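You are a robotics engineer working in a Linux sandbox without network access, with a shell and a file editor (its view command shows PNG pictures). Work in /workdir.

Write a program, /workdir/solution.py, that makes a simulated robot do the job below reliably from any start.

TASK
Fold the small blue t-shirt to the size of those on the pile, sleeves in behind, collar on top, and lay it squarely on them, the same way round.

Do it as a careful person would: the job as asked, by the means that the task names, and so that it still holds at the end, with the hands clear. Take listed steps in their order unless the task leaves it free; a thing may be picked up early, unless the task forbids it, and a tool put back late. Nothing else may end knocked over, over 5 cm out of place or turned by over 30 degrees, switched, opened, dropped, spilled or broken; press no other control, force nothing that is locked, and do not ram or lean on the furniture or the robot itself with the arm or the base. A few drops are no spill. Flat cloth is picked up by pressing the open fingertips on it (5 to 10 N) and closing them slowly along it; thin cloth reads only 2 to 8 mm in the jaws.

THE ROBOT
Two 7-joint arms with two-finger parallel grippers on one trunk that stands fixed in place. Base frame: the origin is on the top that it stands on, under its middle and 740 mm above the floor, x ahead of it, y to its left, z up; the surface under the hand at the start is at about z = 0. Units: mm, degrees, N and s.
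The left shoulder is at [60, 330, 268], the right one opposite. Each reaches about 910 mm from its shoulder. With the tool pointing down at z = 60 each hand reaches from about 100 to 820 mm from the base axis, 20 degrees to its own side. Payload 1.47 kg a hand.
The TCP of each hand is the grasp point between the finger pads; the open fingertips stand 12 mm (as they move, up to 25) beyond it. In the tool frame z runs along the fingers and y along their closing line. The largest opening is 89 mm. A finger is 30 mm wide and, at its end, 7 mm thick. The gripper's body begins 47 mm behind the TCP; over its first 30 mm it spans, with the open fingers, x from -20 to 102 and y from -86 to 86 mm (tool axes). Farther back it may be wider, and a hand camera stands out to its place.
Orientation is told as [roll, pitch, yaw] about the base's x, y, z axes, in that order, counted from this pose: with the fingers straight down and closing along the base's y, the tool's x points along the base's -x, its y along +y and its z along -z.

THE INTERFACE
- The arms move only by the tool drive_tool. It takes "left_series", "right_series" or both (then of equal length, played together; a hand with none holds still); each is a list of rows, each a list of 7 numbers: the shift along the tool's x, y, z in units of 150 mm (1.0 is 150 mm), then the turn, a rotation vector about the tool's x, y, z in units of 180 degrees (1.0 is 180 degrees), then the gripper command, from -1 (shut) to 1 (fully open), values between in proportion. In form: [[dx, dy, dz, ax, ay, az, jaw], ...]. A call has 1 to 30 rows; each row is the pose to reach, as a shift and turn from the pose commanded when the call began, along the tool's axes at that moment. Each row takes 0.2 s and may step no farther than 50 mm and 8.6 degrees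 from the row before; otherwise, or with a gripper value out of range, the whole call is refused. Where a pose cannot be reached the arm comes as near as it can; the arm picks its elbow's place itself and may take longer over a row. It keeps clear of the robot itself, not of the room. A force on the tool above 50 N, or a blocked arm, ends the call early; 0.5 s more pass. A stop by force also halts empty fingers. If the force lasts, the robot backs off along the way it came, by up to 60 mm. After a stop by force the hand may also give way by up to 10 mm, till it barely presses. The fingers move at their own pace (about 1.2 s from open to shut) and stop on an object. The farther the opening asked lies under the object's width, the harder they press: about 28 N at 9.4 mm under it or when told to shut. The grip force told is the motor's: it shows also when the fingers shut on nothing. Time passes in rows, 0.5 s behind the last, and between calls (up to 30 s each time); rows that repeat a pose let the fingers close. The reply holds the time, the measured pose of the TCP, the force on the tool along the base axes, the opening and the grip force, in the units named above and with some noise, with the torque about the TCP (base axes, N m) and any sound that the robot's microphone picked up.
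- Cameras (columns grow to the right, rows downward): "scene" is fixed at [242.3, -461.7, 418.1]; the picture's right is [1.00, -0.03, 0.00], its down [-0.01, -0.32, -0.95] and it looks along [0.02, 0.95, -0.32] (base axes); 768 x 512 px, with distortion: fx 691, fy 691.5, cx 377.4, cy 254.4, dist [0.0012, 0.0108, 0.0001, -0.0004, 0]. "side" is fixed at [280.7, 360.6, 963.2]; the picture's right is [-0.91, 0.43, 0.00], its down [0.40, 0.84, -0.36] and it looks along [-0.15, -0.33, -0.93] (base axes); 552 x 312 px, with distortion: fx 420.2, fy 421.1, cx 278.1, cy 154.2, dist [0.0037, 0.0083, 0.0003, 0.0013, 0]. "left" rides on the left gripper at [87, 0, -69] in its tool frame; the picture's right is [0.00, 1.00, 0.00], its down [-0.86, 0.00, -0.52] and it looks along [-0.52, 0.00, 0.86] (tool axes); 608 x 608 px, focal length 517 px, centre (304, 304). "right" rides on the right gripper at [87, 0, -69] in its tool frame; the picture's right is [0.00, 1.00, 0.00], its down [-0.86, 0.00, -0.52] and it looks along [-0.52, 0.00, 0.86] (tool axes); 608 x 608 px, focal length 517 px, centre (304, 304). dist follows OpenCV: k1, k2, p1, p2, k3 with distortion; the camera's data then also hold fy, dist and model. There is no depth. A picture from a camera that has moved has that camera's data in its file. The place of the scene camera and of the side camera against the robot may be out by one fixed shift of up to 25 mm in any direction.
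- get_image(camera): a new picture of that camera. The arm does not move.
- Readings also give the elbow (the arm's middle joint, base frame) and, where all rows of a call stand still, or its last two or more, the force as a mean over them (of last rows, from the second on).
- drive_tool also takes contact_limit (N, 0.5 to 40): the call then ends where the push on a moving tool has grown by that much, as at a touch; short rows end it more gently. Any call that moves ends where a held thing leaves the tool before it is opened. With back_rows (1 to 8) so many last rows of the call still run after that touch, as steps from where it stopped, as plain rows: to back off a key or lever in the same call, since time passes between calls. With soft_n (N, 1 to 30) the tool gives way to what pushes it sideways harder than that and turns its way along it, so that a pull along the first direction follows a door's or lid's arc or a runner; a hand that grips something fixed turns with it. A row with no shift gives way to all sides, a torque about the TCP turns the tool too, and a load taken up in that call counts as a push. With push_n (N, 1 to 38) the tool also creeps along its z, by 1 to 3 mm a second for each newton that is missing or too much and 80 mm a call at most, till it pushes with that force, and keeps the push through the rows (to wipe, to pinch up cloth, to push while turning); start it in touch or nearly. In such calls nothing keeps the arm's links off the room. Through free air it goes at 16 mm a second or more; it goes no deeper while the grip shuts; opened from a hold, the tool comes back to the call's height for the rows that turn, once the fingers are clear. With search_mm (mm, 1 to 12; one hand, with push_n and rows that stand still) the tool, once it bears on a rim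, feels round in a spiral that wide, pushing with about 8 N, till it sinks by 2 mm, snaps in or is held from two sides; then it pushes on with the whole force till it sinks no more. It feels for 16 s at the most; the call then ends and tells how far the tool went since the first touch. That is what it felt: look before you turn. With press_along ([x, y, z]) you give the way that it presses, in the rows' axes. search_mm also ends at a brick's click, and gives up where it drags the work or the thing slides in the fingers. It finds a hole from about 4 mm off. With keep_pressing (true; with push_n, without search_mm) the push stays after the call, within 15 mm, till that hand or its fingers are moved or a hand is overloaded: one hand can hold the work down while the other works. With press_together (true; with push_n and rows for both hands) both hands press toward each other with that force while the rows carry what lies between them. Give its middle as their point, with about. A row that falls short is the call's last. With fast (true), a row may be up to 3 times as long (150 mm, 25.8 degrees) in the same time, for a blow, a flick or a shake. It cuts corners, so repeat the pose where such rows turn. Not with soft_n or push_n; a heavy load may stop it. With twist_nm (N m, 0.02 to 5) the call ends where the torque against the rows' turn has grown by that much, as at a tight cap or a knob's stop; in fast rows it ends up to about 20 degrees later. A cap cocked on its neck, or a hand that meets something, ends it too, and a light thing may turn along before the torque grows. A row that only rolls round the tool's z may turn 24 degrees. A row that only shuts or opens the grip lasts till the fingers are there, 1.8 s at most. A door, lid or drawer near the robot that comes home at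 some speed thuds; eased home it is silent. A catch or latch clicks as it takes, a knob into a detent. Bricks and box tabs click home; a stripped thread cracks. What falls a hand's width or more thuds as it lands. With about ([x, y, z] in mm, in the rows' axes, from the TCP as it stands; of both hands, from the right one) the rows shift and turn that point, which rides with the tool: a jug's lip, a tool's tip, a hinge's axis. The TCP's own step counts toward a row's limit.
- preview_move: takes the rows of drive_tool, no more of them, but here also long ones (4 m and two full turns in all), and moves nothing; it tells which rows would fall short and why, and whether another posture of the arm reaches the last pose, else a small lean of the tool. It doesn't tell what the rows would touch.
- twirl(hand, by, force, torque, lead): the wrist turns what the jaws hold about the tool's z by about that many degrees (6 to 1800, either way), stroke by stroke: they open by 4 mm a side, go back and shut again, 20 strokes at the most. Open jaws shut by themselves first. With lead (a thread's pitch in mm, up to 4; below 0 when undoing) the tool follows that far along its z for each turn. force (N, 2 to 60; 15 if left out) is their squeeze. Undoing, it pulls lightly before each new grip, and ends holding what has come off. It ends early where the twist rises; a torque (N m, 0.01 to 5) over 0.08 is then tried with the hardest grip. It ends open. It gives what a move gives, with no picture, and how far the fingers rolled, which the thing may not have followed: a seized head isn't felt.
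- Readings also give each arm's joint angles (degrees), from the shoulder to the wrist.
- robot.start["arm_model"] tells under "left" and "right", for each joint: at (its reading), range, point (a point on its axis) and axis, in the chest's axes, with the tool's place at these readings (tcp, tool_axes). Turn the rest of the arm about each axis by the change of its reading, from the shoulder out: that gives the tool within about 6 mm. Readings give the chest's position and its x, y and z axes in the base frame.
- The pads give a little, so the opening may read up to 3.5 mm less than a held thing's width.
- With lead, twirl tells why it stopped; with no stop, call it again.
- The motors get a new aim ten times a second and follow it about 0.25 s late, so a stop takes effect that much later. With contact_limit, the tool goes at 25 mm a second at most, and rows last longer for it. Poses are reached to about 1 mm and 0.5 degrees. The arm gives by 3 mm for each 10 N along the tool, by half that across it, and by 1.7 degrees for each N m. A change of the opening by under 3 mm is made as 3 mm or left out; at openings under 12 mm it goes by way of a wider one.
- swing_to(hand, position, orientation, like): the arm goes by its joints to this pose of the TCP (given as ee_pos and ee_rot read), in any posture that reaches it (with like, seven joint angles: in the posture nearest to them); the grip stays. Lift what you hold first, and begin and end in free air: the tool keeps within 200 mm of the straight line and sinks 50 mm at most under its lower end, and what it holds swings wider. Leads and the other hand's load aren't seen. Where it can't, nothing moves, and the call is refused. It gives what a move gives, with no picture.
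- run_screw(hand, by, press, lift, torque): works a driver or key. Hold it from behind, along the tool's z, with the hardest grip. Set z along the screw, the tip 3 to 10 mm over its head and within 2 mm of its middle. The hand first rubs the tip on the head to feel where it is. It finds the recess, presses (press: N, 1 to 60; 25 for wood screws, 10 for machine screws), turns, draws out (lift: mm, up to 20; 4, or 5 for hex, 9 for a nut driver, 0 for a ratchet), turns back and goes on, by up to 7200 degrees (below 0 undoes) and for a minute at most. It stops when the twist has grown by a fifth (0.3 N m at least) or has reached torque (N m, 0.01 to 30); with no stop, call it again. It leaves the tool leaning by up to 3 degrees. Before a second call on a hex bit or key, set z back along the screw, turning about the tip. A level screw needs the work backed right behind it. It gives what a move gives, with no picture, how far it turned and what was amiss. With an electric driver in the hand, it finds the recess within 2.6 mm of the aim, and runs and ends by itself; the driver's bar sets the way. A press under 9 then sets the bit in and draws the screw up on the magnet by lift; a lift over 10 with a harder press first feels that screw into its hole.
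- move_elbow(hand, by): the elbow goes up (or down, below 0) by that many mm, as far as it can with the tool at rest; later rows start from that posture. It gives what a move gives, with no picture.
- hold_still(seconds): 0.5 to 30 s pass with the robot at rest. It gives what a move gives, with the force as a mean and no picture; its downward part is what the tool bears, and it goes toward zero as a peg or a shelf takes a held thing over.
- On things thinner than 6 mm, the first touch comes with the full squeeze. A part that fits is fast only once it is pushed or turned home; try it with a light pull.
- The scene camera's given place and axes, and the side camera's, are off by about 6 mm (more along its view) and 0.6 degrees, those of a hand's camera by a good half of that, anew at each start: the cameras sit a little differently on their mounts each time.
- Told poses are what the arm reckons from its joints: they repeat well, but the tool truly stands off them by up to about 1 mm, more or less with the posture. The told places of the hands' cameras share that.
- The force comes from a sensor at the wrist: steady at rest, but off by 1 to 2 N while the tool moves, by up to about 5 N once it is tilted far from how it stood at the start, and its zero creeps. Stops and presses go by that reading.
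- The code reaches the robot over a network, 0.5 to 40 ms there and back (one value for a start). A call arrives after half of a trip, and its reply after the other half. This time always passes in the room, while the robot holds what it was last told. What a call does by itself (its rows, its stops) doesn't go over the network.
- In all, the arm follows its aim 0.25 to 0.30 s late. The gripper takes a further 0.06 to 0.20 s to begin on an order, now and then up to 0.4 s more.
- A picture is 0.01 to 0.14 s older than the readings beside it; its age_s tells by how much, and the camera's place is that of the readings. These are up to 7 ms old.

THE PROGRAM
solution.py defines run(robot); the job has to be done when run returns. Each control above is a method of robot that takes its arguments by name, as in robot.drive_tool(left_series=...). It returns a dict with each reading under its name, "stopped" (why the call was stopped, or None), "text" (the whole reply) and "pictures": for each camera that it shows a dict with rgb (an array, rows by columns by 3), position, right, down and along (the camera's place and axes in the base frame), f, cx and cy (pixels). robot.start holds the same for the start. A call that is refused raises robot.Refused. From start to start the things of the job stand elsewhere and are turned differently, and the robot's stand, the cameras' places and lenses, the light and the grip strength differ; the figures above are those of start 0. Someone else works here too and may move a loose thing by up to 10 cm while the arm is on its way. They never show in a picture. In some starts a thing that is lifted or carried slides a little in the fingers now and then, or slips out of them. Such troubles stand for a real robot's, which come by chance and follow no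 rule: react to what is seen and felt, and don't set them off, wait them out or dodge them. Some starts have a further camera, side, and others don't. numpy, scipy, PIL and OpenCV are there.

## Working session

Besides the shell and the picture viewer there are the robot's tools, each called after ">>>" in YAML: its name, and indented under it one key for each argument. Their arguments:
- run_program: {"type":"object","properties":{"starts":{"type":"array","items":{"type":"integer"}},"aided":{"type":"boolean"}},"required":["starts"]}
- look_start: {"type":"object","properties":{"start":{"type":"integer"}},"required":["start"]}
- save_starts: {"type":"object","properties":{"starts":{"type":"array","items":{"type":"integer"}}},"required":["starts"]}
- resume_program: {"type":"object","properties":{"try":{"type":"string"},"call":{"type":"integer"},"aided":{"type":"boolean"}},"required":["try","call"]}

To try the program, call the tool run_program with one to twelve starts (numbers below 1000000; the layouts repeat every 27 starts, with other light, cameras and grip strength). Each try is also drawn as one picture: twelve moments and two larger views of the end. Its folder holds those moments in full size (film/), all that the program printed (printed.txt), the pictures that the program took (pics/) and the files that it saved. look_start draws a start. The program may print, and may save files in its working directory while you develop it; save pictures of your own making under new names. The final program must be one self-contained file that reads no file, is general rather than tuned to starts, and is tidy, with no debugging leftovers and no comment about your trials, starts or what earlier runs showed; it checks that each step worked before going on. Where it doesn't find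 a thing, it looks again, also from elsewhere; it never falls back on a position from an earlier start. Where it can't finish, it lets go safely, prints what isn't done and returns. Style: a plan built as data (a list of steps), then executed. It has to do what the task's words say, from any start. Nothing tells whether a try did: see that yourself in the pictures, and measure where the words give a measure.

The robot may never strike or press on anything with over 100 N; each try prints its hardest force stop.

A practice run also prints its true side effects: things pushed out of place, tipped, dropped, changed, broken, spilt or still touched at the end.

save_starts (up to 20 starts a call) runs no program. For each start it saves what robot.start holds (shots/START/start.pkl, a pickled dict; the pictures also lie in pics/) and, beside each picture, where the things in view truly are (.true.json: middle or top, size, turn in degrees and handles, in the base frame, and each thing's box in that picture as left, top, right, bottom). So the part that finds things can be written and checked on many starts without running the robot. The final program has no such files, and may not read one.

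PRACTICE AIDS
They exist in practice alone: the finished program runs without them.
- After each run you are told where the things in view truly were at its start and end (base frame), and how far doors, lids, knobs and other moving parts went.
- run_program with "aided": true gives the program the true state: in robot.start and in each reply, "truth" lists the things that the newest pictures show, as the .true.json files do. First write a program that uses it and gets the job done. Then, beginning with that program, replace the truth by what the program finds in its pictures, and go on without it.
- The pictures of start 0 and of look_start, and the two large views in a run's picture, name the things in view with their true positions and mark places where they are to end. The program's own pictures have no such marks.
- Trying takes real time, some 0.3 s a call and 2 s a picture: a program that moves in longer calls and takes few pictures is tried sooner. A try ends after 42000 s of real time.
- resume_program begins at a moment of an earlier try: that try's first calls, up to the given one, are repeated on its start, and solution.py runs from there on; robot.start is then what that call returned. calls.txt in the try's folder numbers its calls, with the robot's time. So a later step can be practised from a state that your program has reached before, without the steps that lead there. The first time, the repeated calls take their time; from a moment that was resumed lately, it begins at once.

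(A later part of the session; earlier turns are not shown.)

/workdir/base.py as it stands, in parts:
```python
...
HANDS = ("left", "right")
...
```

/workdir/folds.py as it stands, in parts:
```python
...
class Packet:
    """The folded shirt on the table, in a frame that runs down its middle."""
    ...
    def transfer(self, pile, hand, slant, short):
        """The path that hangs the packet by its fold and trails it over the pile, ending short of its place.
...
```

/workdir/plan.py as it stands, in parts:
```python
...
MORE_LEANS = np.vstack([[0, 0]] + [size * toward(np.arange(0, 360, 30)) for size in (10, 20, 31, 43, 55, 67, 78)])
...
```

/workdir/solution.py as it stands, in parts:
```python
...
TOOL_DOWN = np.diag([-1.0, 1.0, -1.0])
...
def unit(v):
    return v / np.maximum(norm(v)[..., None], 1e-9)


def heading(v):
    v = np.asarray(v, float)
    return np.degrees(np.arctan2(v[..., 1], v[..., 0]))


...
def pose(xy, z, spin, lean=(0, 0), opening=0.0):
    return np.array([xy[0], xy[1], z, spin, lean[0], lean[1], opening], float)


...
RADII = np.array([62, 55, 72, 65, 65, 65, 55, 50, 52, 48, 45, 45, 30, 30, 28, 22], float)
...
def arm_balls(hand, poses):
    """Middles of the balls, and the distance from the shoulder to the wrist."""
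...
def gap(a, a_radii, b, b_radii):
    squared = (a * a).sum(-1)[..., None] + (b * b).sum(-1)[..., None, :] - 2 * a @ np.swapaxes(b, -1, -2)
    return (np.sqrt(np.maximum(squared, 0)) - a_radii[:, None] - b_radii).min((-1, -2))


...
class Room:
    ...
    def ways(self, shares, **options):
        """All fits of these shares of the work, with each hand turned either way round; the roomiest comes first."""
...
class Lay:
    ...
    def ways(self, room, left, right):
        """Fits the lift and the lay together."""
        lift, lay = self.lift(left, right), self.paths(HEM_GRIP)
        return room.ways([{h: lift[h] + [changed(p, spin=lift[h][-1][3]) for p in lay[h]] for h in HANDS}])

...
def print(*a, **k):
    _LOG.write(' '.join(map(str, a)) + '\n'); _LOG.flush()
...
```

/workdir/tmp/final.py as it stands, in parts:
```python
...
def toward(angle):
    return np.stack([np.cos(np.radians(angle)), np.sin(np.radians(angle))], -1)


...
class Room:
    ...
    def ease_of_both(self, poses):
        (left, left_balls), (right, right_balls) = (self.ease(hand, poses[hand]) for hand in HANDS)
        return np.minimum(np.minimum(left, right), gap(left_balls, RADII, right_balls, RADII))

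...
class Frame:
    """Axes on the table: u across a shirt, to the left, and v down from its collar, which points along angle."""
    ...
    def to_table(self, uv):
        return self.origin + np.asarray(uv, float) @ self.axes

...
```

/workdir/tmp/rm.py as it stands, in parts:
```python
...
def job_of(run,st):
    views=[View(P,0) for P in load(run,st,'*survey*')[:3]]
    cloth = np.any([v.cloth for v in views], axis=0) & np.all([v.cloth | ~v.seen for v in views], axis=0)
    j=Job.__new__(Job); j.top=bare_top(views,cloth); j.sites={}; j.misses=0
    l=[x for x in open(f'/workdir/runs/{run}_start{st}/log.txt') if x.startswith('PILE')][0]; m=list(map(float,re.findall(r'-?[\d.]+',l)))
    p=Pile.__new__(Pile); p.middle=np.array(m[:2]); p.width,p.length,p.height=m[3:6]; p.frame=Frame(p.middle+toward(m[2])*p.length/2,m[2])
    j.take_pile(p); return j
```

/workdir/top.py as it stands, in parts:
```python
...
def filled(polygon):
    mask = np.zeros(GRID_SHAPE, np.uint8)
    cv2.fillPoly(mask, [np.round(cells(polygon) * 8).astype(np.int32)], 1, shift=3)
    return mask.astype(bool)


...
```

View /workdir/tmp/s.png

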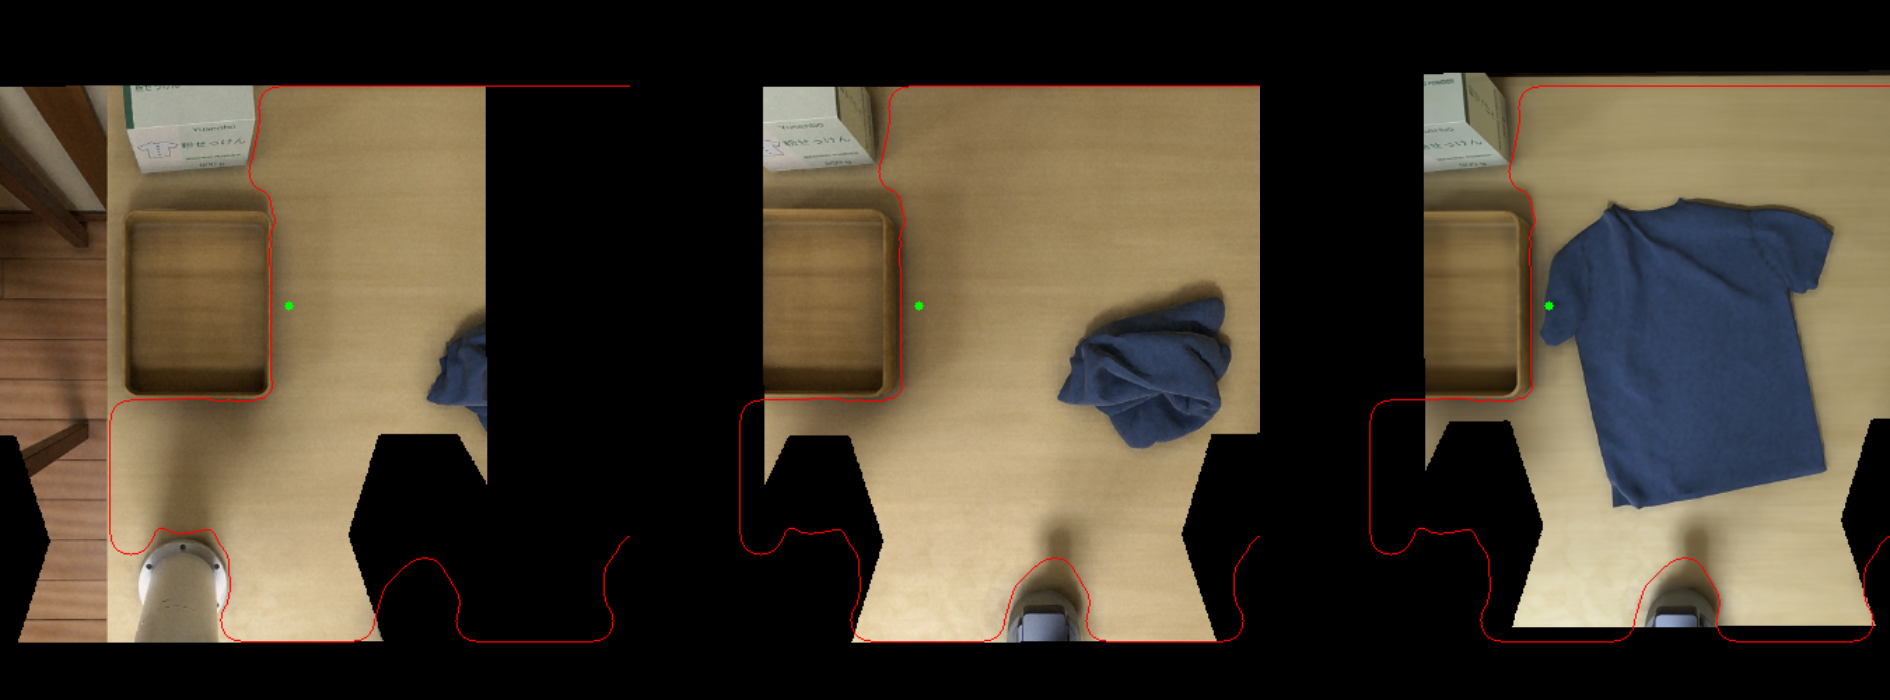

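```bash
cd /workdir && grep -c HOOKED runs/02[0-3]_*/log.txt | grep -v ':0'; echo lays: $(cat runs/02[0-3]_*/log.txt | grep -c '^LAY '); grep -E '^(STATE|HEM|SHOULDERS|TIPS|LAY |MERIT|NOWAY|SETBACK|STEP spread|SIDE)' runs/023_start162/log.txt | cut -c1-150; cat tmp/sq.py; for s in 160 163 164 165 166 549 555 582; do echo == $s; grep -E '^(WAY|OFF)' runs/023_start$s/log.txt | tr '\n' ';' | cut -c1-600; echo; grep -B1 -A0 '^OFF' runs/023_start$s/log.txt >/dev/null; awk '/STEP lay the shirt/{f=1} /STEP draw it/{f=0} f&&/^(GRIP|FIT)/' runs/023_start$s/log.txt | cut -c1-200; done
```

```text
runs/023_start162/log.txt:2
runs/023_start163/log.txt:1
runs/023_start555/log.txt:1
lays: 270
STEP spread the shirt out face down
STATE 33268 0.3 up False [380.2  30. ] -52 misfit 41.35 sleeves -54.0
TIPS [264.2 283.3] [375.2  45.6]
LAY 0 261 -1.1509619041459018
SETBACK spread the shirt out face down row 1 steps farther than a row can; nothing moved Traceback (most recent call last):
STEP spread the shirt out face down
STATE 99748 0.49 up True [330.2 477. ] 102 misfit 18.16 sleeves -2.0
HEM 0 False [271.7  81.1] [551.2 171.1]
LAY 0 264 -4.875602882109888
STATE 133596 0.69 down False [558.9  70.4] -49 misfit 0.51 sleeves 32.0
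MERIT 4 {1: np.float64(17.25), -1: np.float64(13.75)} [ 4.4 -5.  -1.2]
NOWAY -16 inf
SIDE -1 crease 84 cuff [185. 124.] corner [155. 439.]
NOWAY -14 inf
NOWAY -14 inf
SIDE -1 crease 84 cuff [ 91. 130.] corner [ 81. 431.]
SIDE 1 crease 92 cuff [199. 110.] corner [133. 425.]
NOWAY -136 inf
NOWAY -134 inf
NOWAY -108 inf
NOWAY -108 inf
SIDE 1 crease 92 cuff [199. 140.] corner [ 85. 433.]
SIDE 1 crease 92 cuff [ 85. 130.] corner [ 73. 431.]
SETBACK fold the hem up the folded shirt is out of shape 
STEP spread the shirt out face down
STATE 39848 0.27 down False [549.5  47.3] -54 misfit 48.26 sleeves -50.0
TIPS [489.7 293.9] [472.3  24.7]
LAY 0 255 2.8624508355015905
STATE 74312 0.4 up False [514.5 192.7] -39 misfit 18.67 sleeves -50.0
HEM 0 False [480.3 161. ] [566.8 360.3]
LAY 0 190 11.5
STATE 102444 0.52 up True [305.  425.7] 120 misfit 2.32 sleeves -14.0
HEM 0 False [368.5  48.6] [631.9  94.3]
LAY 0 237 11.25
STATE 127844 0.58 down False [517.6  43.3] -54 misfit 0.4 sleeves 8.0
SHOULDERS 0 False [349.7  20.3] [603.1 169.1]
NOWAY -57 inf
HEM 0 False [385.5 474.7] [169.2 300.3]
NOWAY -9 75.0
SHOULDERS 0 True [349.7  20.3] [603.1 169.1]
NOWAY -57 inf
TIPS [385.5 474.7] [614. 250.]
LAY 0 270 -11.401873338796463
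STATE 100344 0.42 up True [259.2 120. ] -133 misfit 18.16 sleeves 44.0
HEM 0 False [599.2 281.3] [378.6 465.5]
NOWAY -99 inf
HEM 0 False [451.8  36.7] [599.2 281.3]
LAY 0 277 -20.18579097352324
STATE 126792 0.54 down False [252.   70.8] -127 misfit 3.28 sleeves 74.0
TIPS [392.  487.9] [143.4 302.6]
LAY 0 272 -13.993219615420799
STATE 107228 0.41 up False [262.3  92.8] -128 misfit 18.16 sleeves 72.0
HEM 0 False [304.7  54.1] [526.7  29.2]
NOWAY -30 inf
HEM 180 False [304.7  54.1] [526.7  29.2]
NOWAY -30 inf
HEM 0 True [304.7  54.1] [526.7  29.2]
NOWAY -30 inf
TIPS [163.5 330.9] [304.7  54.1]
LAY 0 267 -7.860749357852455
STATE 100684 0.34 up False [512.1  86.4] -50 misfit 2.52 sleeves 0.0
HEM 0 False [470.   48.2] [573.9 227.2]
LAY 0 182 11.5
STATE 102244 0.49 up True [588.3 101.6] -47 misfit 2.72 sleeves -48.0
SHOULDERS 180 False [466.9  50.3] [613.3 216.1]
LAY 0 198 7.75
STATE 111960 0.4 down False [210.2 315. ] 169 misfit 1.8 sleeves -28.0
HEM 180 False [570.2  92.7] [617.6 394.1]
LAY 0 279 18.25
STATE 103644 0.32 down False [243.7 167.5] 154 misfit 6.96 sleeves -28.0
HEM 0 False [310.3 261.5] [241.2  29.2]
LAY 0 225 11.25
STATE 120632 0.53 down False [328.1 445.1] 115 misfit 0.96 sleeves 2.0
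MERIT 1 {1: np.float64(-61.42238426208496), -1: np.float64(-4.3039478221671725)} [   1.4 -129.1  -70.3]
HEM 0 False [395.6   8.4] [646.5 138.9]
NOWAY -31 inf
HEM 180 False [395.6   8.4] [646.5 138.9]
LAY 0 252 18.25
STATE 123428 0.48 down False [185.2 285.8] 164 misfit 1.48 sleeves 4.0
SHOULDERS 180 False [281.7 419.7] [178.1 144.7]
LAY 0 274 2.7906332749943203
STATE 130396 0.63 down False [190.8 283.4] 167 misfit 1.06 sleeves 14.0
HEM 180 False [562.6  45.2] [625.6 344.7]
NOWAY -27 inf
HEM 180 False [564.7  47.3] [625.6 344.7]
NOWAY -28 inf
SHOULDERS 180 False [270.  425.6] [193.9 129.1]
LAY 0 276 1.6335495194069836
SETBACK spread the shirt out face down it does not work out 
STEP spread the shirt out face down
STATE 133292 0.69 down False [190.2 283.6] 169 misfit 1.16 sleeves 20.0
HEM 180 False [566.   56.8] [621.6 360.7]
LAY 0 273 18.25
STATE 132324 0.62 down False [166.8 296.1] 164 misfit 0.69 sleeves 22.0
MERIT -12 {1: np.float64(19.75), -1: np.float64(13.5)} [-11.8  18.8   0. ]
SIDE -1 crease 84 cuff [189.  92.] corner [157. 429.]
NOWAY -96 inf
NOWAY -95 inf
NOWAY -69 inf
NOWAY -67 inf
SIDE -1 crease 84 cuff [179. 122.] corner [ 77. 427.]
SIDE -1 crease 84 cuff [ 85. 130.] corner [ 80. 425.]
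SIDE 1 crease 92 cuff [187.  86.] corner [153. 417.]
SIDE 1 crease 92 cuff [ 81. 130.] corner [ 71. 435.]
"""sq.py RUN scale cols start:first...: every spreading state in table axes, with what was done next"""
import sys,glob,pickle; sys.path.insert(0,'/workdir')
from stg import *
run,s,N=sys.argv[1],float(sys.argv[2]),int(sys.argv[3]); ims=[]
for a in sys.argv[4:]:
    st,k=(a.split(':')+['0'])[:2]; d=f'/workdir/runs/{run}_start{st}/'; L=open(d+'log.txt').read().split('\n'); seq=[]
    for l in L:
        if ' pic find_shirt' in l: last=l
        if l.startswith('STATE'): w=l.split(); seq.append([last,w[2]+' '+w[3]+' m'+w[w.index('misfit')+1],''])
        if l.startswith(('HEM','SHOULDERS','TIPS')): seq[-1][2]=' '.join(l.split()[:3]) if l[0]!='T' else 'TIPS'; seq[-1][3:]=[re.findall(r'\[(.*?)\]',l)]
    for l,t,n,*e in seq[int(k):]:
        P=pickle.load(open(glob.glob(d+'v_%03d_*'%int(l.split()[0][1:]))[0],'rb')); c=centre(P)
        im=crop(P,c,(270,270),s); cv2.putText(im,f"{st} {l.split()[0]} {t}",(4,14),0,0.45,(255,0,0),1); cv2.putText(im,n,(4,im.shape[0]-6),0,0.5,(255,0,0),1)
        for p in (e[0] if e else []):
            q=np.array(p.split(),float)-c; cv2.circle(im,(int((270-q[1])*s),int((270-q[0])*s)),4,(255,0,0),-1)
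        ims.append(im)
    while len(ims)%N: ims.append(ims[0]*0)
cv2.imwrite('/workdir/tmp/s.png',np.vstack([np.hstack(ims[i:i+N]) for i in range(0,len(ims),N)])[...,::-1])
== 160
WAY 0 (0, 0) -1;WAY 0 (20, 0) 2;WAY 20 (0, 0) -3;OFF [-1.5 -3.9];WAY 0 (0, 0) -1;WAY 0 (20, 0) 2;WAY 20 (0, 0) -3;OFF [-7.3 -5.8];WAY 0 (0, 0) -1;WAY 0 (20, 0) 2;WAY 20 (0, 0) -3;OFF [-10.    2.3];

FIT 2 0.0 {'left': [[568, 87, 28, -72, 7, -22, 0], [216, -476, 120, -66, -7, -45, 30]], 'right': [[612, -44, 25, -72, -1, 2, 0], [266, -610, 109, -66, 0, 0, 30]]}
GRIP left 6.8 2
GRIP right 5.9 -1
FIT 2 0.0 {'left': [[582, 47, 28, -63, 9, -18, 0], [213, -475, 120, -66, -7, -45, 30]], 'right': [[640, -80, 25, -63, -2, 4, 0], [263, -611, 109, -66, 0, 0, 30]]}
GRIP left 5.6 -5
GRIP right 5.6 -7
FIT 2 0.0 {'left': [[591, 52, 28, -62, 13, -25, 0], [217, -480, 120, -66, -7, -45, 30]], 'right': [[653, -66, 24, -62, 0, 0, 0], [265, -608, 109, -66, 0, 0, 30]]}
GRIP left 6.5 0
GRIP right 5.6 -4
== 163
WAY 0 (0, 0) 5;OFF [13.3 -5.7];WAY 0 (0, 0) 5;OFF [ -2.7 -30.2];

FIT 5 0.0 {'left': [[562, 159, 24, -71, 0, 0, 0], [234, -261, 109, -71, 0, 0, 30]], 'right': [[615, 27, 28, -71, -6, 18, 0], [278, -396, 115, -71, 0, 20, 30]]}
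GRIP left 6.1 1
GRIP right 6.8 2
FIT 5 0.0 {'left': [[337, 158, 24, -76, 0, 0, 0], [238, -263, 112, -71, 5, -9, 30]], 'right': [[369, 30, 28, -76, -6, 25, 0], [287, -385, 116, -71, -17, 10, 30]]}
GRIP left 8.4 11
GRIP right 6.5 10
== 164
WAY 0 (0, 0) -35;WAY 0 (20, 0) -21;WAY 0 (0, 20) -38;WAY 0 (40, 0) -34;WAY 0 (0, 40) -41;WAY 20 (0, 0) -18;WAY 20 (20, 0) -19;WAY 20 (0, 20) -21;WAY 20 (40, 0) -17;WAY 20 (0, 40) -24;WAY 45 (0, 0) -7;WAY 45 (20, 0) -18;WAY 45 (0, 20) -10;WAY 45 (40, 0) -6;WAY 85 (0, 0) -11;OFF [  7.7 -36.9];WAY 0 (0, 0) -28;WAY 0 (20, 0) -17;WAY 0 (0, 20) -31;WAY 0 (40, 0) -26;WAY 0 (0, 40) -34;WAY 20 (0, 0) -12;WAY 20 (20, 0) -16;WAY 20 (0, 20) -15;WAY 20 (40, 0) -9;WAY 20 (0, 40) -18;WAY 45 (0, 0) -7;WAY 45 (20, 0) -16;WAY 45 (0, 20) -10;WAY 45 (40, 0) -6;WAY 85 (0, 0) -11;OFF [ 16.5 -49.6];OFF [19.7 -5.1];

FIT -6 0.0 {'left': [[614, 70, 28, -71, 13, -38, 0], [143, -488, 118, -69, -33, -65, 30]], 'right': [[665, -64, 24, -71, 0, 0, 0], [179, -628, 110, -69, 0, 0, 30]]}
GRIP left 4.1 -10
GRIP right 6.1 -12
FIT -6 0.0 {'left': [[401, 43, 28, -92, -2, -40, 0], [147, -484, 120, -69, -23, -59, 30]], 'right': [[398, -102, 24, -92, 0, 0, 0], [185, -625, 110, -69, 0, 0, 30]]}
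GRIP left 5.2 -2
GRIP right 6.7 -4
== 165
WAY 0 (0, 0) 5;OFF [24.6 -5.7];WAY 0 (0, 0) 5;OFF [14.4 16. ];WAY 0 (0, 0) 5;OFF [ 20.8 -25.3];

FIT 5 0.0 {'left': [[706, 119, 27, 71, 5, 15, 0], [280, -224, 115, 78, 0, 0, 30]], 'right': [[659, 4, 27, -109, 5, 15, 0], [258, -345, 119, -102, -10, 0, 30]]}
GRIP left 5.1 -12
GRIP right 3.9 -12
FIT 5 0.0 {'left': [[392, 172, 24, 101, 0, 0, 0], [279, -219, 115, 77, 0, 0, 30]], 'right': [[416, 48, 24, -79, 0, 0, 0], [255, -342, 119, -103, -10, 0, 30]]}
GRIP left 6.3 -9
GRIP right 3.9 -12
FIT 5 0.0 {'left': [[686, 126, 24, 75, 0, 0, 0], [286, -213, 115, 77, 0, 0, 30]], 'right': [[649, -11, 24, -105, 0, 0, 0], [258, -351, 119, -103, -10, 0, 30]]}
GRIP left 6.0 -7
GRIP right 5.1 -7
== 166
WAY 0 (0, 0) -8;WAY 0 (20, 0) -8;WAY 0 (0, 20) -11;WAY 0 (40, 0) -8;WAY 0 (0, 40) -14;WAY 20 (0, 0) 3;OFF [ -5.9 -33.1];WAY 0 (0, 0) -6;WAY 0 (20, 0) -6;WAY 0 (0, 20) -9;WAY 0 (40, 0) -6;WAY 0 (0, 40) -12;WAY 20 (0, 0) 3;OFF [-20.8 -45.2];OFF [-13.4   0.7];

FIT 3 0.0 {'left': [[637, -65, 26, 74, -3, -10, 0], [206, -426, 114, 75, 0, -20, 30]], 'right': [[604, -185, 24, -106, 0, 0, 0], [175, -550, 109, -105, 0, 0, 30]]}
GRIP left 6.5 2
GRIP right 6.8 4
FIT 3 0.0 {'left': [[608, -52, 24, 73, 0, 0, 0], [204, -426, 114, 76, 0, -20, 30]], 'right': [[569, -168, 24, -107, 0, 0, 0], [174, -553, 109, -104, 0, 0, 30]]}
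GRIP left 4.9 -8
GRIP right 6.5 -3
== 549
WAY 0 (0, 0) 5;OFF [ -5.1 -31.1];

FIT 5 0.0 {'left': [[653, 174, 24, 64, 0, 0, 0], [348, -25, 117, 70, 0, 0, 30]], 'right': [[591, 57, 24, -116, 0, 0, 0], [304, -150, 117, -110, 0, 0, 30]]}
GRIP left 7.0 14
GRIP right 9.2 19
== 555
WAY 0 (0, 0) 5;OFF [ -3.3 -12.4];WAY 0 (0, 0) 5;OFF [  2.5 -12.3];

FIT 5 0.0 {'left': [[492, 131, 24, 77, 0, 0, 0], [176, -140, 112, 81, 0, 0, 30]], 'right': [[458, -3, 24, -103, 0, 0, 0], [167, -276, 121, -99, -31, 0, 30]]}
GRIP left 7.7 4
GRIP right 5.9 5
FIT 5 0.0 {'left': [[498, 113, 24, 84, 0, 0, 0], [180, -146, 112, 80, 0, 0, 30]], 'right': [[484, -8, 24, -96, 0, 0, 0], [172, -266, 121, -100, -31, 0, 30]]}
GRIP left 8.0 11
GRIP right 7.3 13
== 582
WAY 0 (0, 0) 5;OFF [10.2  2. ];

FIT 5 61.0 {'left': [[477, 100, 24, 78, 0, -1, 0], [169, -156, 113, 81, 0, 0, 30]], 'right': [[450, -16, 24, -102, 0, 0, 0], [163, -272, 122, -99, -31, 0, 30]]}
FIT 3 0.0 {'left': [[480, 111, 28, 78, -6, -28, 0], [169, -156, 113, 81, 0, 0, 30]], 'right': [[450, -16, 24, 78, 0, 0, 0], [168, -282, 124, 81, -48, 27, 30]]}
GRIP left 8.4 12
GRIP right 7.6 19
```

```bash
cd /workdir && cat > tmp/r1.py <<'E'
import glob,re,numpy as np
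rows=[]
for f in sorted(glob.glob('runs/02[1-3]_start*/log.txt')):
    L=open(f).read().split('\n'); st=f.split('/')[1]; on=False
    for l in L:
        if l.startswith('STEP lay the shirt'): on=True; g=[]; ways=[]; fit=None
        if l.startswith('PACKET'): pk=l.split()
        if on and l.startswith('WAY'): w=re.findall(r'-?\d+',l); ways.append((int(w[3]),int(w[0])))
        if on and l.startswith('FIT'): fit=eval(l[l.index('{'):])
        if on and l.startswith('GRIP'): g.append([float(x) for x in l.split()[2:4]])
        if on and l.startswith('SETBACK'): on=False
        if on and l.startswith('OFF'):
            on=False; off=[float(x) for x in re.findall(r'-?[\d.]+',l)]
            short=max(ways)[1] if ways else 0
            g=np.array(g[-2:])
            if len(g)==2: rows.append((st,short,*g[:,0],g[:,1].mean(),*off,float(pk[2]),float(pk[1])))
for r in rows: print(r[0],*[f'{x:6.1f}' for x in r[1:]])
A=np.array([r[1:] for r in rows]); A=A[A[:,0]==0]
y=A[:,5]+A[:,3]; o=A[:,1:3].mean(1)
for name,X in (('o',np.c_[o*0+1,o-6.3]),('o,len',np.c_[o*0+1,o-6.3,A[:,6]-215]),('back',np.c_[o*0+1,o-6.3,A[:,3]])):
    c=np.linalg.lstsq(X,y,rcond=None)[0]; print(name,c.round(2),(y-X@c).std().round(1),len(y))
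print('now',A[:,5].mean(),A[:,5].std(),'u',A[:,4].mean(),A[:,4].std())
E
python3 tmp/r1.py
cat > tmp/g1.py <<'E'
import numpy as np
exec(open('/workdir/solution.py').read().split('VARIANTS = {}')[0])
def P(pos,rot):
    turn=Rotation.from_euler("xyz",rot,degrees=True).as_matrix(); z=(turn@TOOL_DOWN)[:,2]
    lean=unit(z[:2])*np.degrees(np.arccos(np.clip(-z[2],-1,1))); up=cv2.Rodrigues(np.radians([-lean[1],lean[0],0.0]))[0]@turn
    return pose(pos,pos[2],heading(up[:,0])+180,lean,30)
for n,l,r in [('162 release',([370,476,143.6],[0,0,43]),([178,313,152],[-18,-21,-138])),('162 near',([352,459,173],[0,0,43]),([197,328,182.5],[-18,-21,-138])),('162 touch',([355,463,175],[0,0,43]),([192,327,181],[-18,-21,-138])),
 ('163 release',([197,83,141.5],[0,0,95]),([214,-78,147.5],[8,-10,95])),('163 touch',([200,65,171],[0,0,95]),([213,-58,179.7],[8,-10,95])),
 ('555 release',([40,153,146],[-4,-12,106]),([112,-101,145.5],[-3,-13,-74])),('555 touch',([44,137,179.7],[-3,-10,105]),([107,-89,173],[-3,-13,-74]))]:
    a,b=arm_balls('left',P(*l))[0],arm_balls('right',P(*r))[0]; print(n,gap(a,RADII,b,RADII).round(1))
E
python3 tmp/g1.py
```

```text
022_start147   20.0    7.2    6.0    8.0   11.7  -33.5  223.0  190.0
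022_start147    0.0    8.0    8.0   18.0   15.6  -28.8  211.0  184.0
022_start148    0.0    7.1    8.0   14.5    5.2  -11.1  217.0  176.0
022_start149    0.0    7.8    5.5    8.0   -5.9  -15.3  215.0  174.0
022_start151    0.0    6.5    5.7    4.0    4.2   17.4  229.0  182.0
022_start152    0.0    7.2    6.0    8.0   -0.8   -8.1  219.0  194.0
022_start152    0.0    6.9    7.2   11.0   -4.0  -24.8  215.0  170.0
022_start153    0.0    7.2    6.5    9.5  -14.9  -20.5  209.0  174.0
022_start154    0.0    6.8    7.2   10.5    2.7   -6.5  211.0  180.0
022_start155    0.0    5.6    6.0    2.0   10.1   -7.3  219.0  186.0
022_start155    0.0    3.6    6.4   -3.5    1.3  -27.4  213.0  190.0
022_start156    0.0    6.7    6.5    7.5    1.3  -23.7  209.0  178.0
022_start157    0.0    7.7    5.3    7.0   -6.2  -12.7  213.0  180.0
022_start157    0.0    5.5    5.5    0.0  -13.9  -32.4  209.0  176.0
022_start158    0.0    6.0    6.0    3.0    1.3  -11.2  223.0  178.0
022_start158    0.0    7.5    7.5   14.0   -7.2  -22.1  211.0  194.0
023_start159    0.0    3.3    5.1  -12.0    0.8    3.6  217.0  192.0
023_start159    0.0    6.9    6.3    3.0   -3.3    6.1  221.0  188.0
023_start160    0.0    6.8    5.9    0.5   -1.5   -3.9  221.0  182.0
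023_start160    0.0    5.6    5.6   -6.0   -7.3   -5.8  227.0  184.0
023_start160    0.0    6.5    5.6   -2.0  -10.0    2.3  221.0  176.0
023_start161    0.0    7.2    7.2    8.0    2.4    1.2  211.0  190.0
023_start162    0.0    7.7    7.7   12.5    5.5  -18.9  211.0  182.0
023_start163    0.0    6.1    6.8    1.5   13.3   -5.7  219.0  188.0
023_start163    0.0    8.4    6.5   10.5   -2.7  -30.2  211.0  176.0
023_start164   45.0    4.1    6.1  -11.0    7.7  -36.9  225.0  182.0
023_start164   45.0    5.2    6.7   -3.0   16.5  -49.6  211.0  184.0
023_start165    0.0    5.1    3.9  -12.0   24.6   -5.7  215.0  178.0
023_start165    0.0    6.3    3.9  -10.5   14.4   16.0  219.0  180.0
023_start165    0.0    6.0    5.1   -7.0   20.8  -25.3  209.0  196.0
023_start166   20.0    6.5    6.8    3.0   -5.9  -33.1  209.0  174.0
023_start166   20.0    4.9    6.5   -5.5  -20.8  -45.2  213.0  176.0
023_start549    0.0    7.0    9.2   16.5   -5.1  -31.1  219.0  186.0
023_start555    0.0    7.7    5.9    4.5   -3.3  -12.4  217.0  192.0
023_start555    0.0    8.0    7.3   12.0    2.5  -12.3  207.0  176.0
023_start560    0.0    6.4    8.0    8.0    3.6   -3.3  221.0  186.0
023_start582    0.0    8.4    7.6   15.5   10.2    2.0  223.0  172.0
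o [-7.23  3.95] 11.8 32
o,len [-8.91  5.33  1.35] 9.3 32
back [-4.91  9.89 -0.76] 11.7 32
now -11.184375 13.042744855258611 u 1.678125 9.120400703059872
162 release 22.4
162 near -17.2
162 touch -9.4
163 release 31.5
163 touch -2.7
555 release 19.9
555 touch -5.9
```

```bash
cd /workdir && cat tmp/rm.py | head -40; cat sub.py
```

```text
"""helpers: rebuild the Job (room, pile) of a run from its pickles"""
import sys,glob,pickle,time,os
for f in ('base','top','plan','folds','job'): exec(open(f'/workdir/{f}.py').read())
VAR={}
np.set_printoptions(precision=1, suppress=True, linewidth=220)
def load(run,st,pat): return [pickle.load(open(f,'rb')) for f in sorted(glob.glob(f'/workdir/runs/{run}_start{st}/v_{pat}'))]
def job_of(run,st):
    views=[View(P,0) for P in load(run,st,'*survey*')[:3]]
    cloth = np.any([v.cloth for v in views], axis=0) & np.all([v.cloth | ~v.seen for v in views], axis=0)
    j=Job.__new__(Job); j.top=bare_top(views,cloth); j.sites={}; j.misses=0
    l=[x for x in open(f'/workdir/runs/{run}_start{st}/log.txt') if x.startswith('PILE')][0]; m=list(map(float,re.findall(r'-?[\d.]+',l)))
    p=Pile.__new__(Pile); p.middle=np.array(m[:2]); p.width,p.length,p.height=m[3:6]; p.frame=Frame(p.middle+toward(m[2])*p.length/2,m[2])
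    j.take_pile(p); return j
def sub(f,a,b,n=1):
    s=open(f).read(); assert s.count(a)>=1,(f,a); assert n==0 or s.count(a)==n,(f,a,s.count(a)); open(f,'w').write(s.replace(a,b))
def cut(f,a,b,new):
    s=open(f).read(); i=s.index(a); j=s.index(b,i); open(f,'w').write(s[:i]+new+s[j:])
```

```bash
cd /workdir && cat > tmp/w1.py <<'E'
exec(open('/workdir/tmp/rm.py').read())
for a in sys.argv[1:]:
    run,st=a.split(':'); j=job_of(run,st)
    L=open(f'runs/{run}_start{st}/log.txt').read().split('\n'); i=[k for k,l in enumerate(L) if l.startswith('STEP lay the shirt')][0]
    fr=[l for l in L[i:] if l.startswith('FRAME')][0]; m=list(map(float,re.findall(r'-?[\d.]+',fr)))
    f=Frame(m[:2],m[2]); pk=Packet(filled(f.to_table([(90,0),(90,215),(-90,215),(-90,0)])),f)
    print(a,j.pile.middle,j.pile.frame.angle)
    for short in (0,10,20,30,45):
        out=[]
        for slants in ((0,0),(20,0),(40,0)):
            share={h:pk.transfer(j.pile,h,s,short) for h,s in zip(HANDS,slants)}
            sp,p=j.room.ways([share],leans=MORE_LEANS,twisting=0.4)[0]
            P={h:np.array(p[h]) for h in HANDS}; e=j.room.ease_of_both(P); span=arm_balls('left',P['left'])[1]
            l=P['left'][-2]; print('  ',short,slants,round(sp),'ease',e[3:].round(),'span',span[3:].round(),'lean L',l[4:6].round(),'along fold',round(l[4:6]@toward(l[3])),'R',P['right'][-2][4:6].round())
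E
python3 tmp/w1.py 023:166 023:164 021:145 023:160
```

```text
023:166 [ 279.5 -515.8] -14.13077400155974
   0 (0, 0) -4 ease [16. 21. 35. 26. 18.] span [620. 615. 601. 580. 594.] lean L [ -0. -31.] along fold -30 R [0. 0.]
   0 (20, 0) -2 ease [12. 24. 22. 26. 16.] span [624. 612. 614. 601. 601.] lean L [  4. -24.] along fold -23 R [0. 0.]
   0 (40, 0) 2 ease [13. 23. 26. 26. 27.] span [623. 613. 610. 566. 574.] lean L [-10. -39.] along fold -40 R [0. 0.]
   10 (0, 0) 2 ease [22. 27. 33. 29. 27.] span [614. 609. 603. 585. 599.] lean L [ -0. -31.] along fold -30 R [0. 0.]
   10 (20, 0) 5 ease [18. 30. 46. 29. 18.] span [618. 606. 590. 605. 617.] lean L [  4. -24.] along fold -23 R [0. 0.]
   10 (40, 0) 8 ease [19. 30. 35. 29. 26.] span [617. 606. 601. 571. 565.] lean L [-10. -39.] along fold -40 R [0. 0.]
   20 (0, 0) 5 ease [28. 33. 31. 32. 21.] span [608. 603. 605. 590. 614.] lean L [ -0. -31.] along fold -30 R [0. 0.]
   20 (20, 0) 11 ease [25. 25. 44. 26. 23.] span [611. 611. 592. 610. 611.] lean L [  4. -24.] along fold -23 R [0. 0.]
   20 (40, 0) 14 ease [25. 27. 33. 32. 23.] span [611. 609. 603. 576. 557.] lean L [-10. -39.] along fold -40 R [0. 0.]
   30 (0, 0) 5 ease [26. 24. 29. 34. 25.] span [610. 612. 607. 595. 610.] lean L [ -0. -31.] along fold -30 R [0. 0.]
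   30 (20, 0) 11 ease [31. 31. 41. 31. 24.] span [605. 605. 595. 605. 598.] lean L [  0. -28.] along fold -27 R [0. 0.]
   30 (40, 0) 14 ease [32. 33. 30. 34. 25.] span [604. 603. 606. 582. 563.] lean L [-10. -39.] along fold -40 R [0. 0.]
   45 (0, 0) 5 ease [26. 25. 25. 23. 29.] span [610. 611. 611. 603. 584.] lean L [ 16. -27.] along fold -22 R [0. 0.]
   45 (20, 0) 11 ease [31. 32. 37. 24. 29.] span [605. 604. 599. 612. 605.] lean L [  0. -28.] along fold -27 R [0. 0.]
   45 (40, 0) 14 ease [32. 33. 26. 39. 29.] span [604. 603. 610. 590. 570.] lean L [-10. -39.] along fold -40 R [0. 0.]
023:164 [ 225.1 -541. ] 20.705335893941342
   0 (0, 0) -30 ease [32. 43. 48. 25.  4.] span [604. 593. 588. 611. 605.] lean L [-28. -48.] along fold 35 R [0. 0.]
   0 (20, 0) -16 ease [23. 38. 31.  3. -2.] span [613. 598. 596. 633. 638.] lean L [-30. -40.] along fold 27 R [0. 0.]
   0 (40, 0) -22 ease [24. 43. 34. 22. -5.] span [612. 593. 602. 591. 597.] lean L [-33. -65.] along fold 49 R [0. 0.]
   10 (0, 0) -21 ease [32. 45. 50. 27. 13.] span [604. 591. 586. 609. 603.] lean L [-28. -48.] along fold 35 R [0. 0.]
   10 (20, 0) -14 ease [22. 41. 36.  4. -0.] span [614. 595. 594. 632. 636.] lean L [-30. -40.] along fold 27 R [0. 0.]
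   10 (40, 0) -13 ease [24. 45. 36. 22.  4.] span [612. 591. 600. 585. 595.] lean L [-23. -59.] along fold 47 R [0. 0.]
   20 (0, 0) -11 ease [31. 48. 51. 28. 22.] span [605. 588. 585. 608. 601.] lean L [-28. -48.] along fold 35 R [0. 0.]
   20 (20, 0) -12 ease [56. 43. 26. 18.  1.] span [580. 593. 610. 581. 635.] lean L [-14. -56.] along fold 47 R [0. 0.]
   20 (40, 0) -4 ease [24. 46. 37. 29. 14.] span [612. 590. 599. 584. 593.] lean L [-23. -59.] along fold 47 R [0. 0.]
   30 (0, 0) -5 ease [25. 49. 52. 29. 23.] span [611. 587. 584. 607. 612.] lean L [-28. -48.] along fold 35 R [0. 0.]
   30 (20, 0) -11 ease [56. 44. 27. 24.  2.] span [580. 592. 609. 579. 634.] lean L [-14. -56.] along fold 47 R [0. 0.]
   30 (40, 0) 5 ease [23. 47. 38. 24. 22.] span [613. 589. 598. 582. 592.] lean L [-13. -53.] along fold 45 R [0. 0.]
   45 (0, 0) -3 ease [25. 52. 54. 30. 26.] span [611. 584. 582. 606. 610.] lean L [-28. -48.] along fold 35 R [0. 0.]
   45 (20, 0) -9 ease [56. 25. 29. 20.  4.] span [580. 611. 607. 591. 632.] lean L [ -8. -46.] along fold 40 R [0. 0.]
   45 (40, 0) 8 ease [23. 50. 27. 34. 22.] span [613. 586. 589. 580. 585.] lean L [-13. -53.] along fold 45 R [0. 0.]
021:145 [ 243.3 -475.3] 1.1850796435981872
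   0 (0, 0) -11 ease [35. 44. 38.  8. 13.] span [601. 592. 581. 628. 609.] lean L [-37. -22.] along fold 21 R [0. 0.]
   0 (20, 0) -4 ease [46. 35. 33. 12.  7.] span [590. 601. 596. 609. 629.] lean L [-20. -20.] along fold 20 R [0. 0.]
   0 (40, 0) -4 ease [28. 36. 58. 29. 11.] span [608. 600. 548. 572. 581.] lean L [-42. -40.] along fold 39 R [-10.   0.]
   10 (0, 0) -5 ease [38. 51. 38.  9. 22.] span [598. 585. 581. 612. 612.] lean L [-10. -17.] along fold 17 R [0. 0.]
   10 (20, 0) -1 ease [51. 42. 33. 20.  7.] span [585. 594. 596. 612. 616.] lean L [-20. -20.] along fold 20 R [0. 0.]
   10 (40, 0) 3 ease [32. 43. 58. 21. 20.] span [604. 593. 548. 555. 585.] lean L [-30. -40.] along fold 39 R [0. 0.]
   20 (0, 0) -5 ease [29. 24. 38. 17. 14.] span [607. 612. 581. 614. 622.] lean L [-10. -17.] along fold 17 R [9. 5.]
   20 (20, 0) 7 ease [25. 48. 33. 20. 15.] span [611. 588. 596. 615. 619.] lean L [-20. -20.] along fold 20 R [0. 0.]
   20 (40, 0) 8 ease [35. 49. 58. 32. 26.] span [601. 587. 549. 558. 589.] lean L [-30. -40.] along fold 39 R [-10.   0.]
   30 (0, 0) -8 ease [33. 29. 38. 24. 16.] span [603. 607. 581. 585. 620.] lean L [-16. -27.] along fold 27 R [0. 0.]
   30 (20, 0) 6 ease [29. 28. 33. 23. 14.] span [607. 608. 597. 605. 622.] lean L [-10. -20.] along fold 20 R [9. 5.]
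   30 (40, 0) 10 ease [23. 55. 57. 24. 24.] span [613. 581. 549. 545. 570.] lean L [-19. -40.] along fold 40 R [0. 0.]
   45 (0, 0) -4 ease [33. 25. 38. 27.  8.] span [603. 611. 582. 589. 612.] lean L [-16. -27.] along fold 27 R [0. 0.]
   45 (20, 0) 14 ease [29. 25. 33. 26. 20.] span [607. 611. 598. 587. 612.] lean L [ -8. -25.] along fold 25 R [0. 0.]
   45 (40, 0) 12 ease [23. 58. 57. 25. 20.] span [613. 578. 550. 537. 555.] lean L [ -9. -40.] along fold 40 R [0. 0.]
023:160 [ 346.1 -502.9] 23.88361433443707
   0 (0, 0) -1 ease [29. 26. 46. 44. 31.] span [607. 610. 590. 592. 598.] lean L [ -0. -43.] along fold 39 R [0. 0.]
   0 (20, 0) 10 ease [41. 28. 43. 36. 37.] span [595. 608. 593. 598. 599.] lean L [  8. -38.] along fold 38 R [0. 0.]
   0 (40, 0) 19 ease [35. 37. 47. 43. 38.] span [601. 599. 589. 590. 591.] lean L [  8. -42.] along fold 41 R [0. 0.]
   10 (0, 0) -1 ease [30. 30. 47. 45. 40.] span [606. 606. 589. 591. 596.] lean L [ -0. -43.] along fold 39 R [0. 0.]
   10 (20, 0) 10 ease [43. 31. 44. 23. 39.] span [593. 605. 592. 613. 597.] lean L [ -2. -36.] along fold 32 R [0. 0.]
   10 (40, 0) 19 ease [36. 40. 48. 48. 46.] span [600. 596. 588. 588. 589.] lean L [  8. -42.] along fold 41 R [0. 0.]
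   20 (0, 0) -1 ease [31. 33. 47. 47. 42.] span [605. 603. 589. 589. 594.] lean L [ -0. -43.] along fold 39 R [0. 0.]
   20 (20, 0) 10 ease [44. 34. 45. 24. 22.] span [592. 602. 591. 612. 601.] lean L [ -2. -36.] along fold 32 R [0. 0.]
   20 (40, 0) 22 ease [36. 43. 50. 23. 28.] span [600. 593. 586. 594. 593.] lean L [ 16. -37.] along fold 40 R [0. 0.]
   30 (0, 0) -1 ease [31. 37. 48. 48. 43.] span [605. 599. 588. 588. 593.] lean L [ -0. -43.] along fold 39 R [0. 0.]
   30 (20, 0) 13 ease [46. 37. 46. 25. 31.] span [590. 599. 590. 611. 599.] lean L [ -2. -36.] along fold 32 R [0. 0.]
   30 (40, 0) 22 ease [36. 45. 51. 32. 38.] span [600. 591. 585. 592. 591.] lean L [ 16. -37.] along fold 40 R [0. 0.]
   45 (0, 0) -1 ease [31. 39. 49. 49. 45.] span [605. 597. 587. 587. 591.] lean L [ -0. -43.] along fold 39 R [0. 0.]
   45 (20, 0) 13 ease [46. 40. 47. 27. 23.] span [590. 596. 589. 609. 613.] lean L [ -2. -36.] along fold 32 R [0. 0.]
   45 (40, 0) 22 ease [36. 48. 52. 46. 48.] span [600. 588. 584. 590. 588.] lean L [ 16. -37.] along fold 40 R [0. 0.]
```

```bash
cd /workdir && cat > tmp/r2.py <<'E'
import glob,re,numpy as np
for f in sorted(glob.glob('runs/02[0-3]_start*/log.txt')):
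    L=open(f).read().split('\n'); st=f.split('/')[1]; on=False; s=''
    for i,l in enumerate(L):
        if l.startswith('STEP lay the shirt'): on=True; s=''; turned=any(x.startswith('TURN') for x in L[max(i-30,0):i])
        if l.startswith('FRAME'): fr=l
        if on and ' gather n=' in l and ' n=3 ' not in l and ' n=2 ' not in l:
            m=re.findall(r'([lr]):\[(\S+) (\S+) (\S+)\] \[(.*?)\] F\[(.*?)\] o(\S+) g(\S+)',l)
            s+=' | '.join(f"{x[0]} z{x[3]} [{x[4]:>11}] Fz{x[5].split(',')[2]:>5} o{x[6]} g{x[7]}" for x in m)
            s+=' bottom '+re.search(r'bottom \[(.*?)\]',fr).group(1).replace('. ',' ')
        if on and l.startswith('SETBACK'): on=False; print(st,s,l[:80])
        if on and l.startswith('OFF'): off=l
        if on and l.startswith('FINAL'):
            on=False; print(st[:3],st[9:],'T' if turned else '-',s,off,l[l.index('creases'):l.index('over')],l[l.index('wider'):])
E
python3 tmp/r2.py | cut -c1-260
```

```text
Traceback (most recent call last):
  File "/workdir/tmp/r2.py", line 14, in <module>
    on=False; print(st[:3],st[9:],'T' if turned else '-',s,off,l[l.index('creases'):l.index('over')],l[l.index('wider'):])
                                                                                                       ~~~~~~~^^^^^^^^^
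ValueError: substring not found
```

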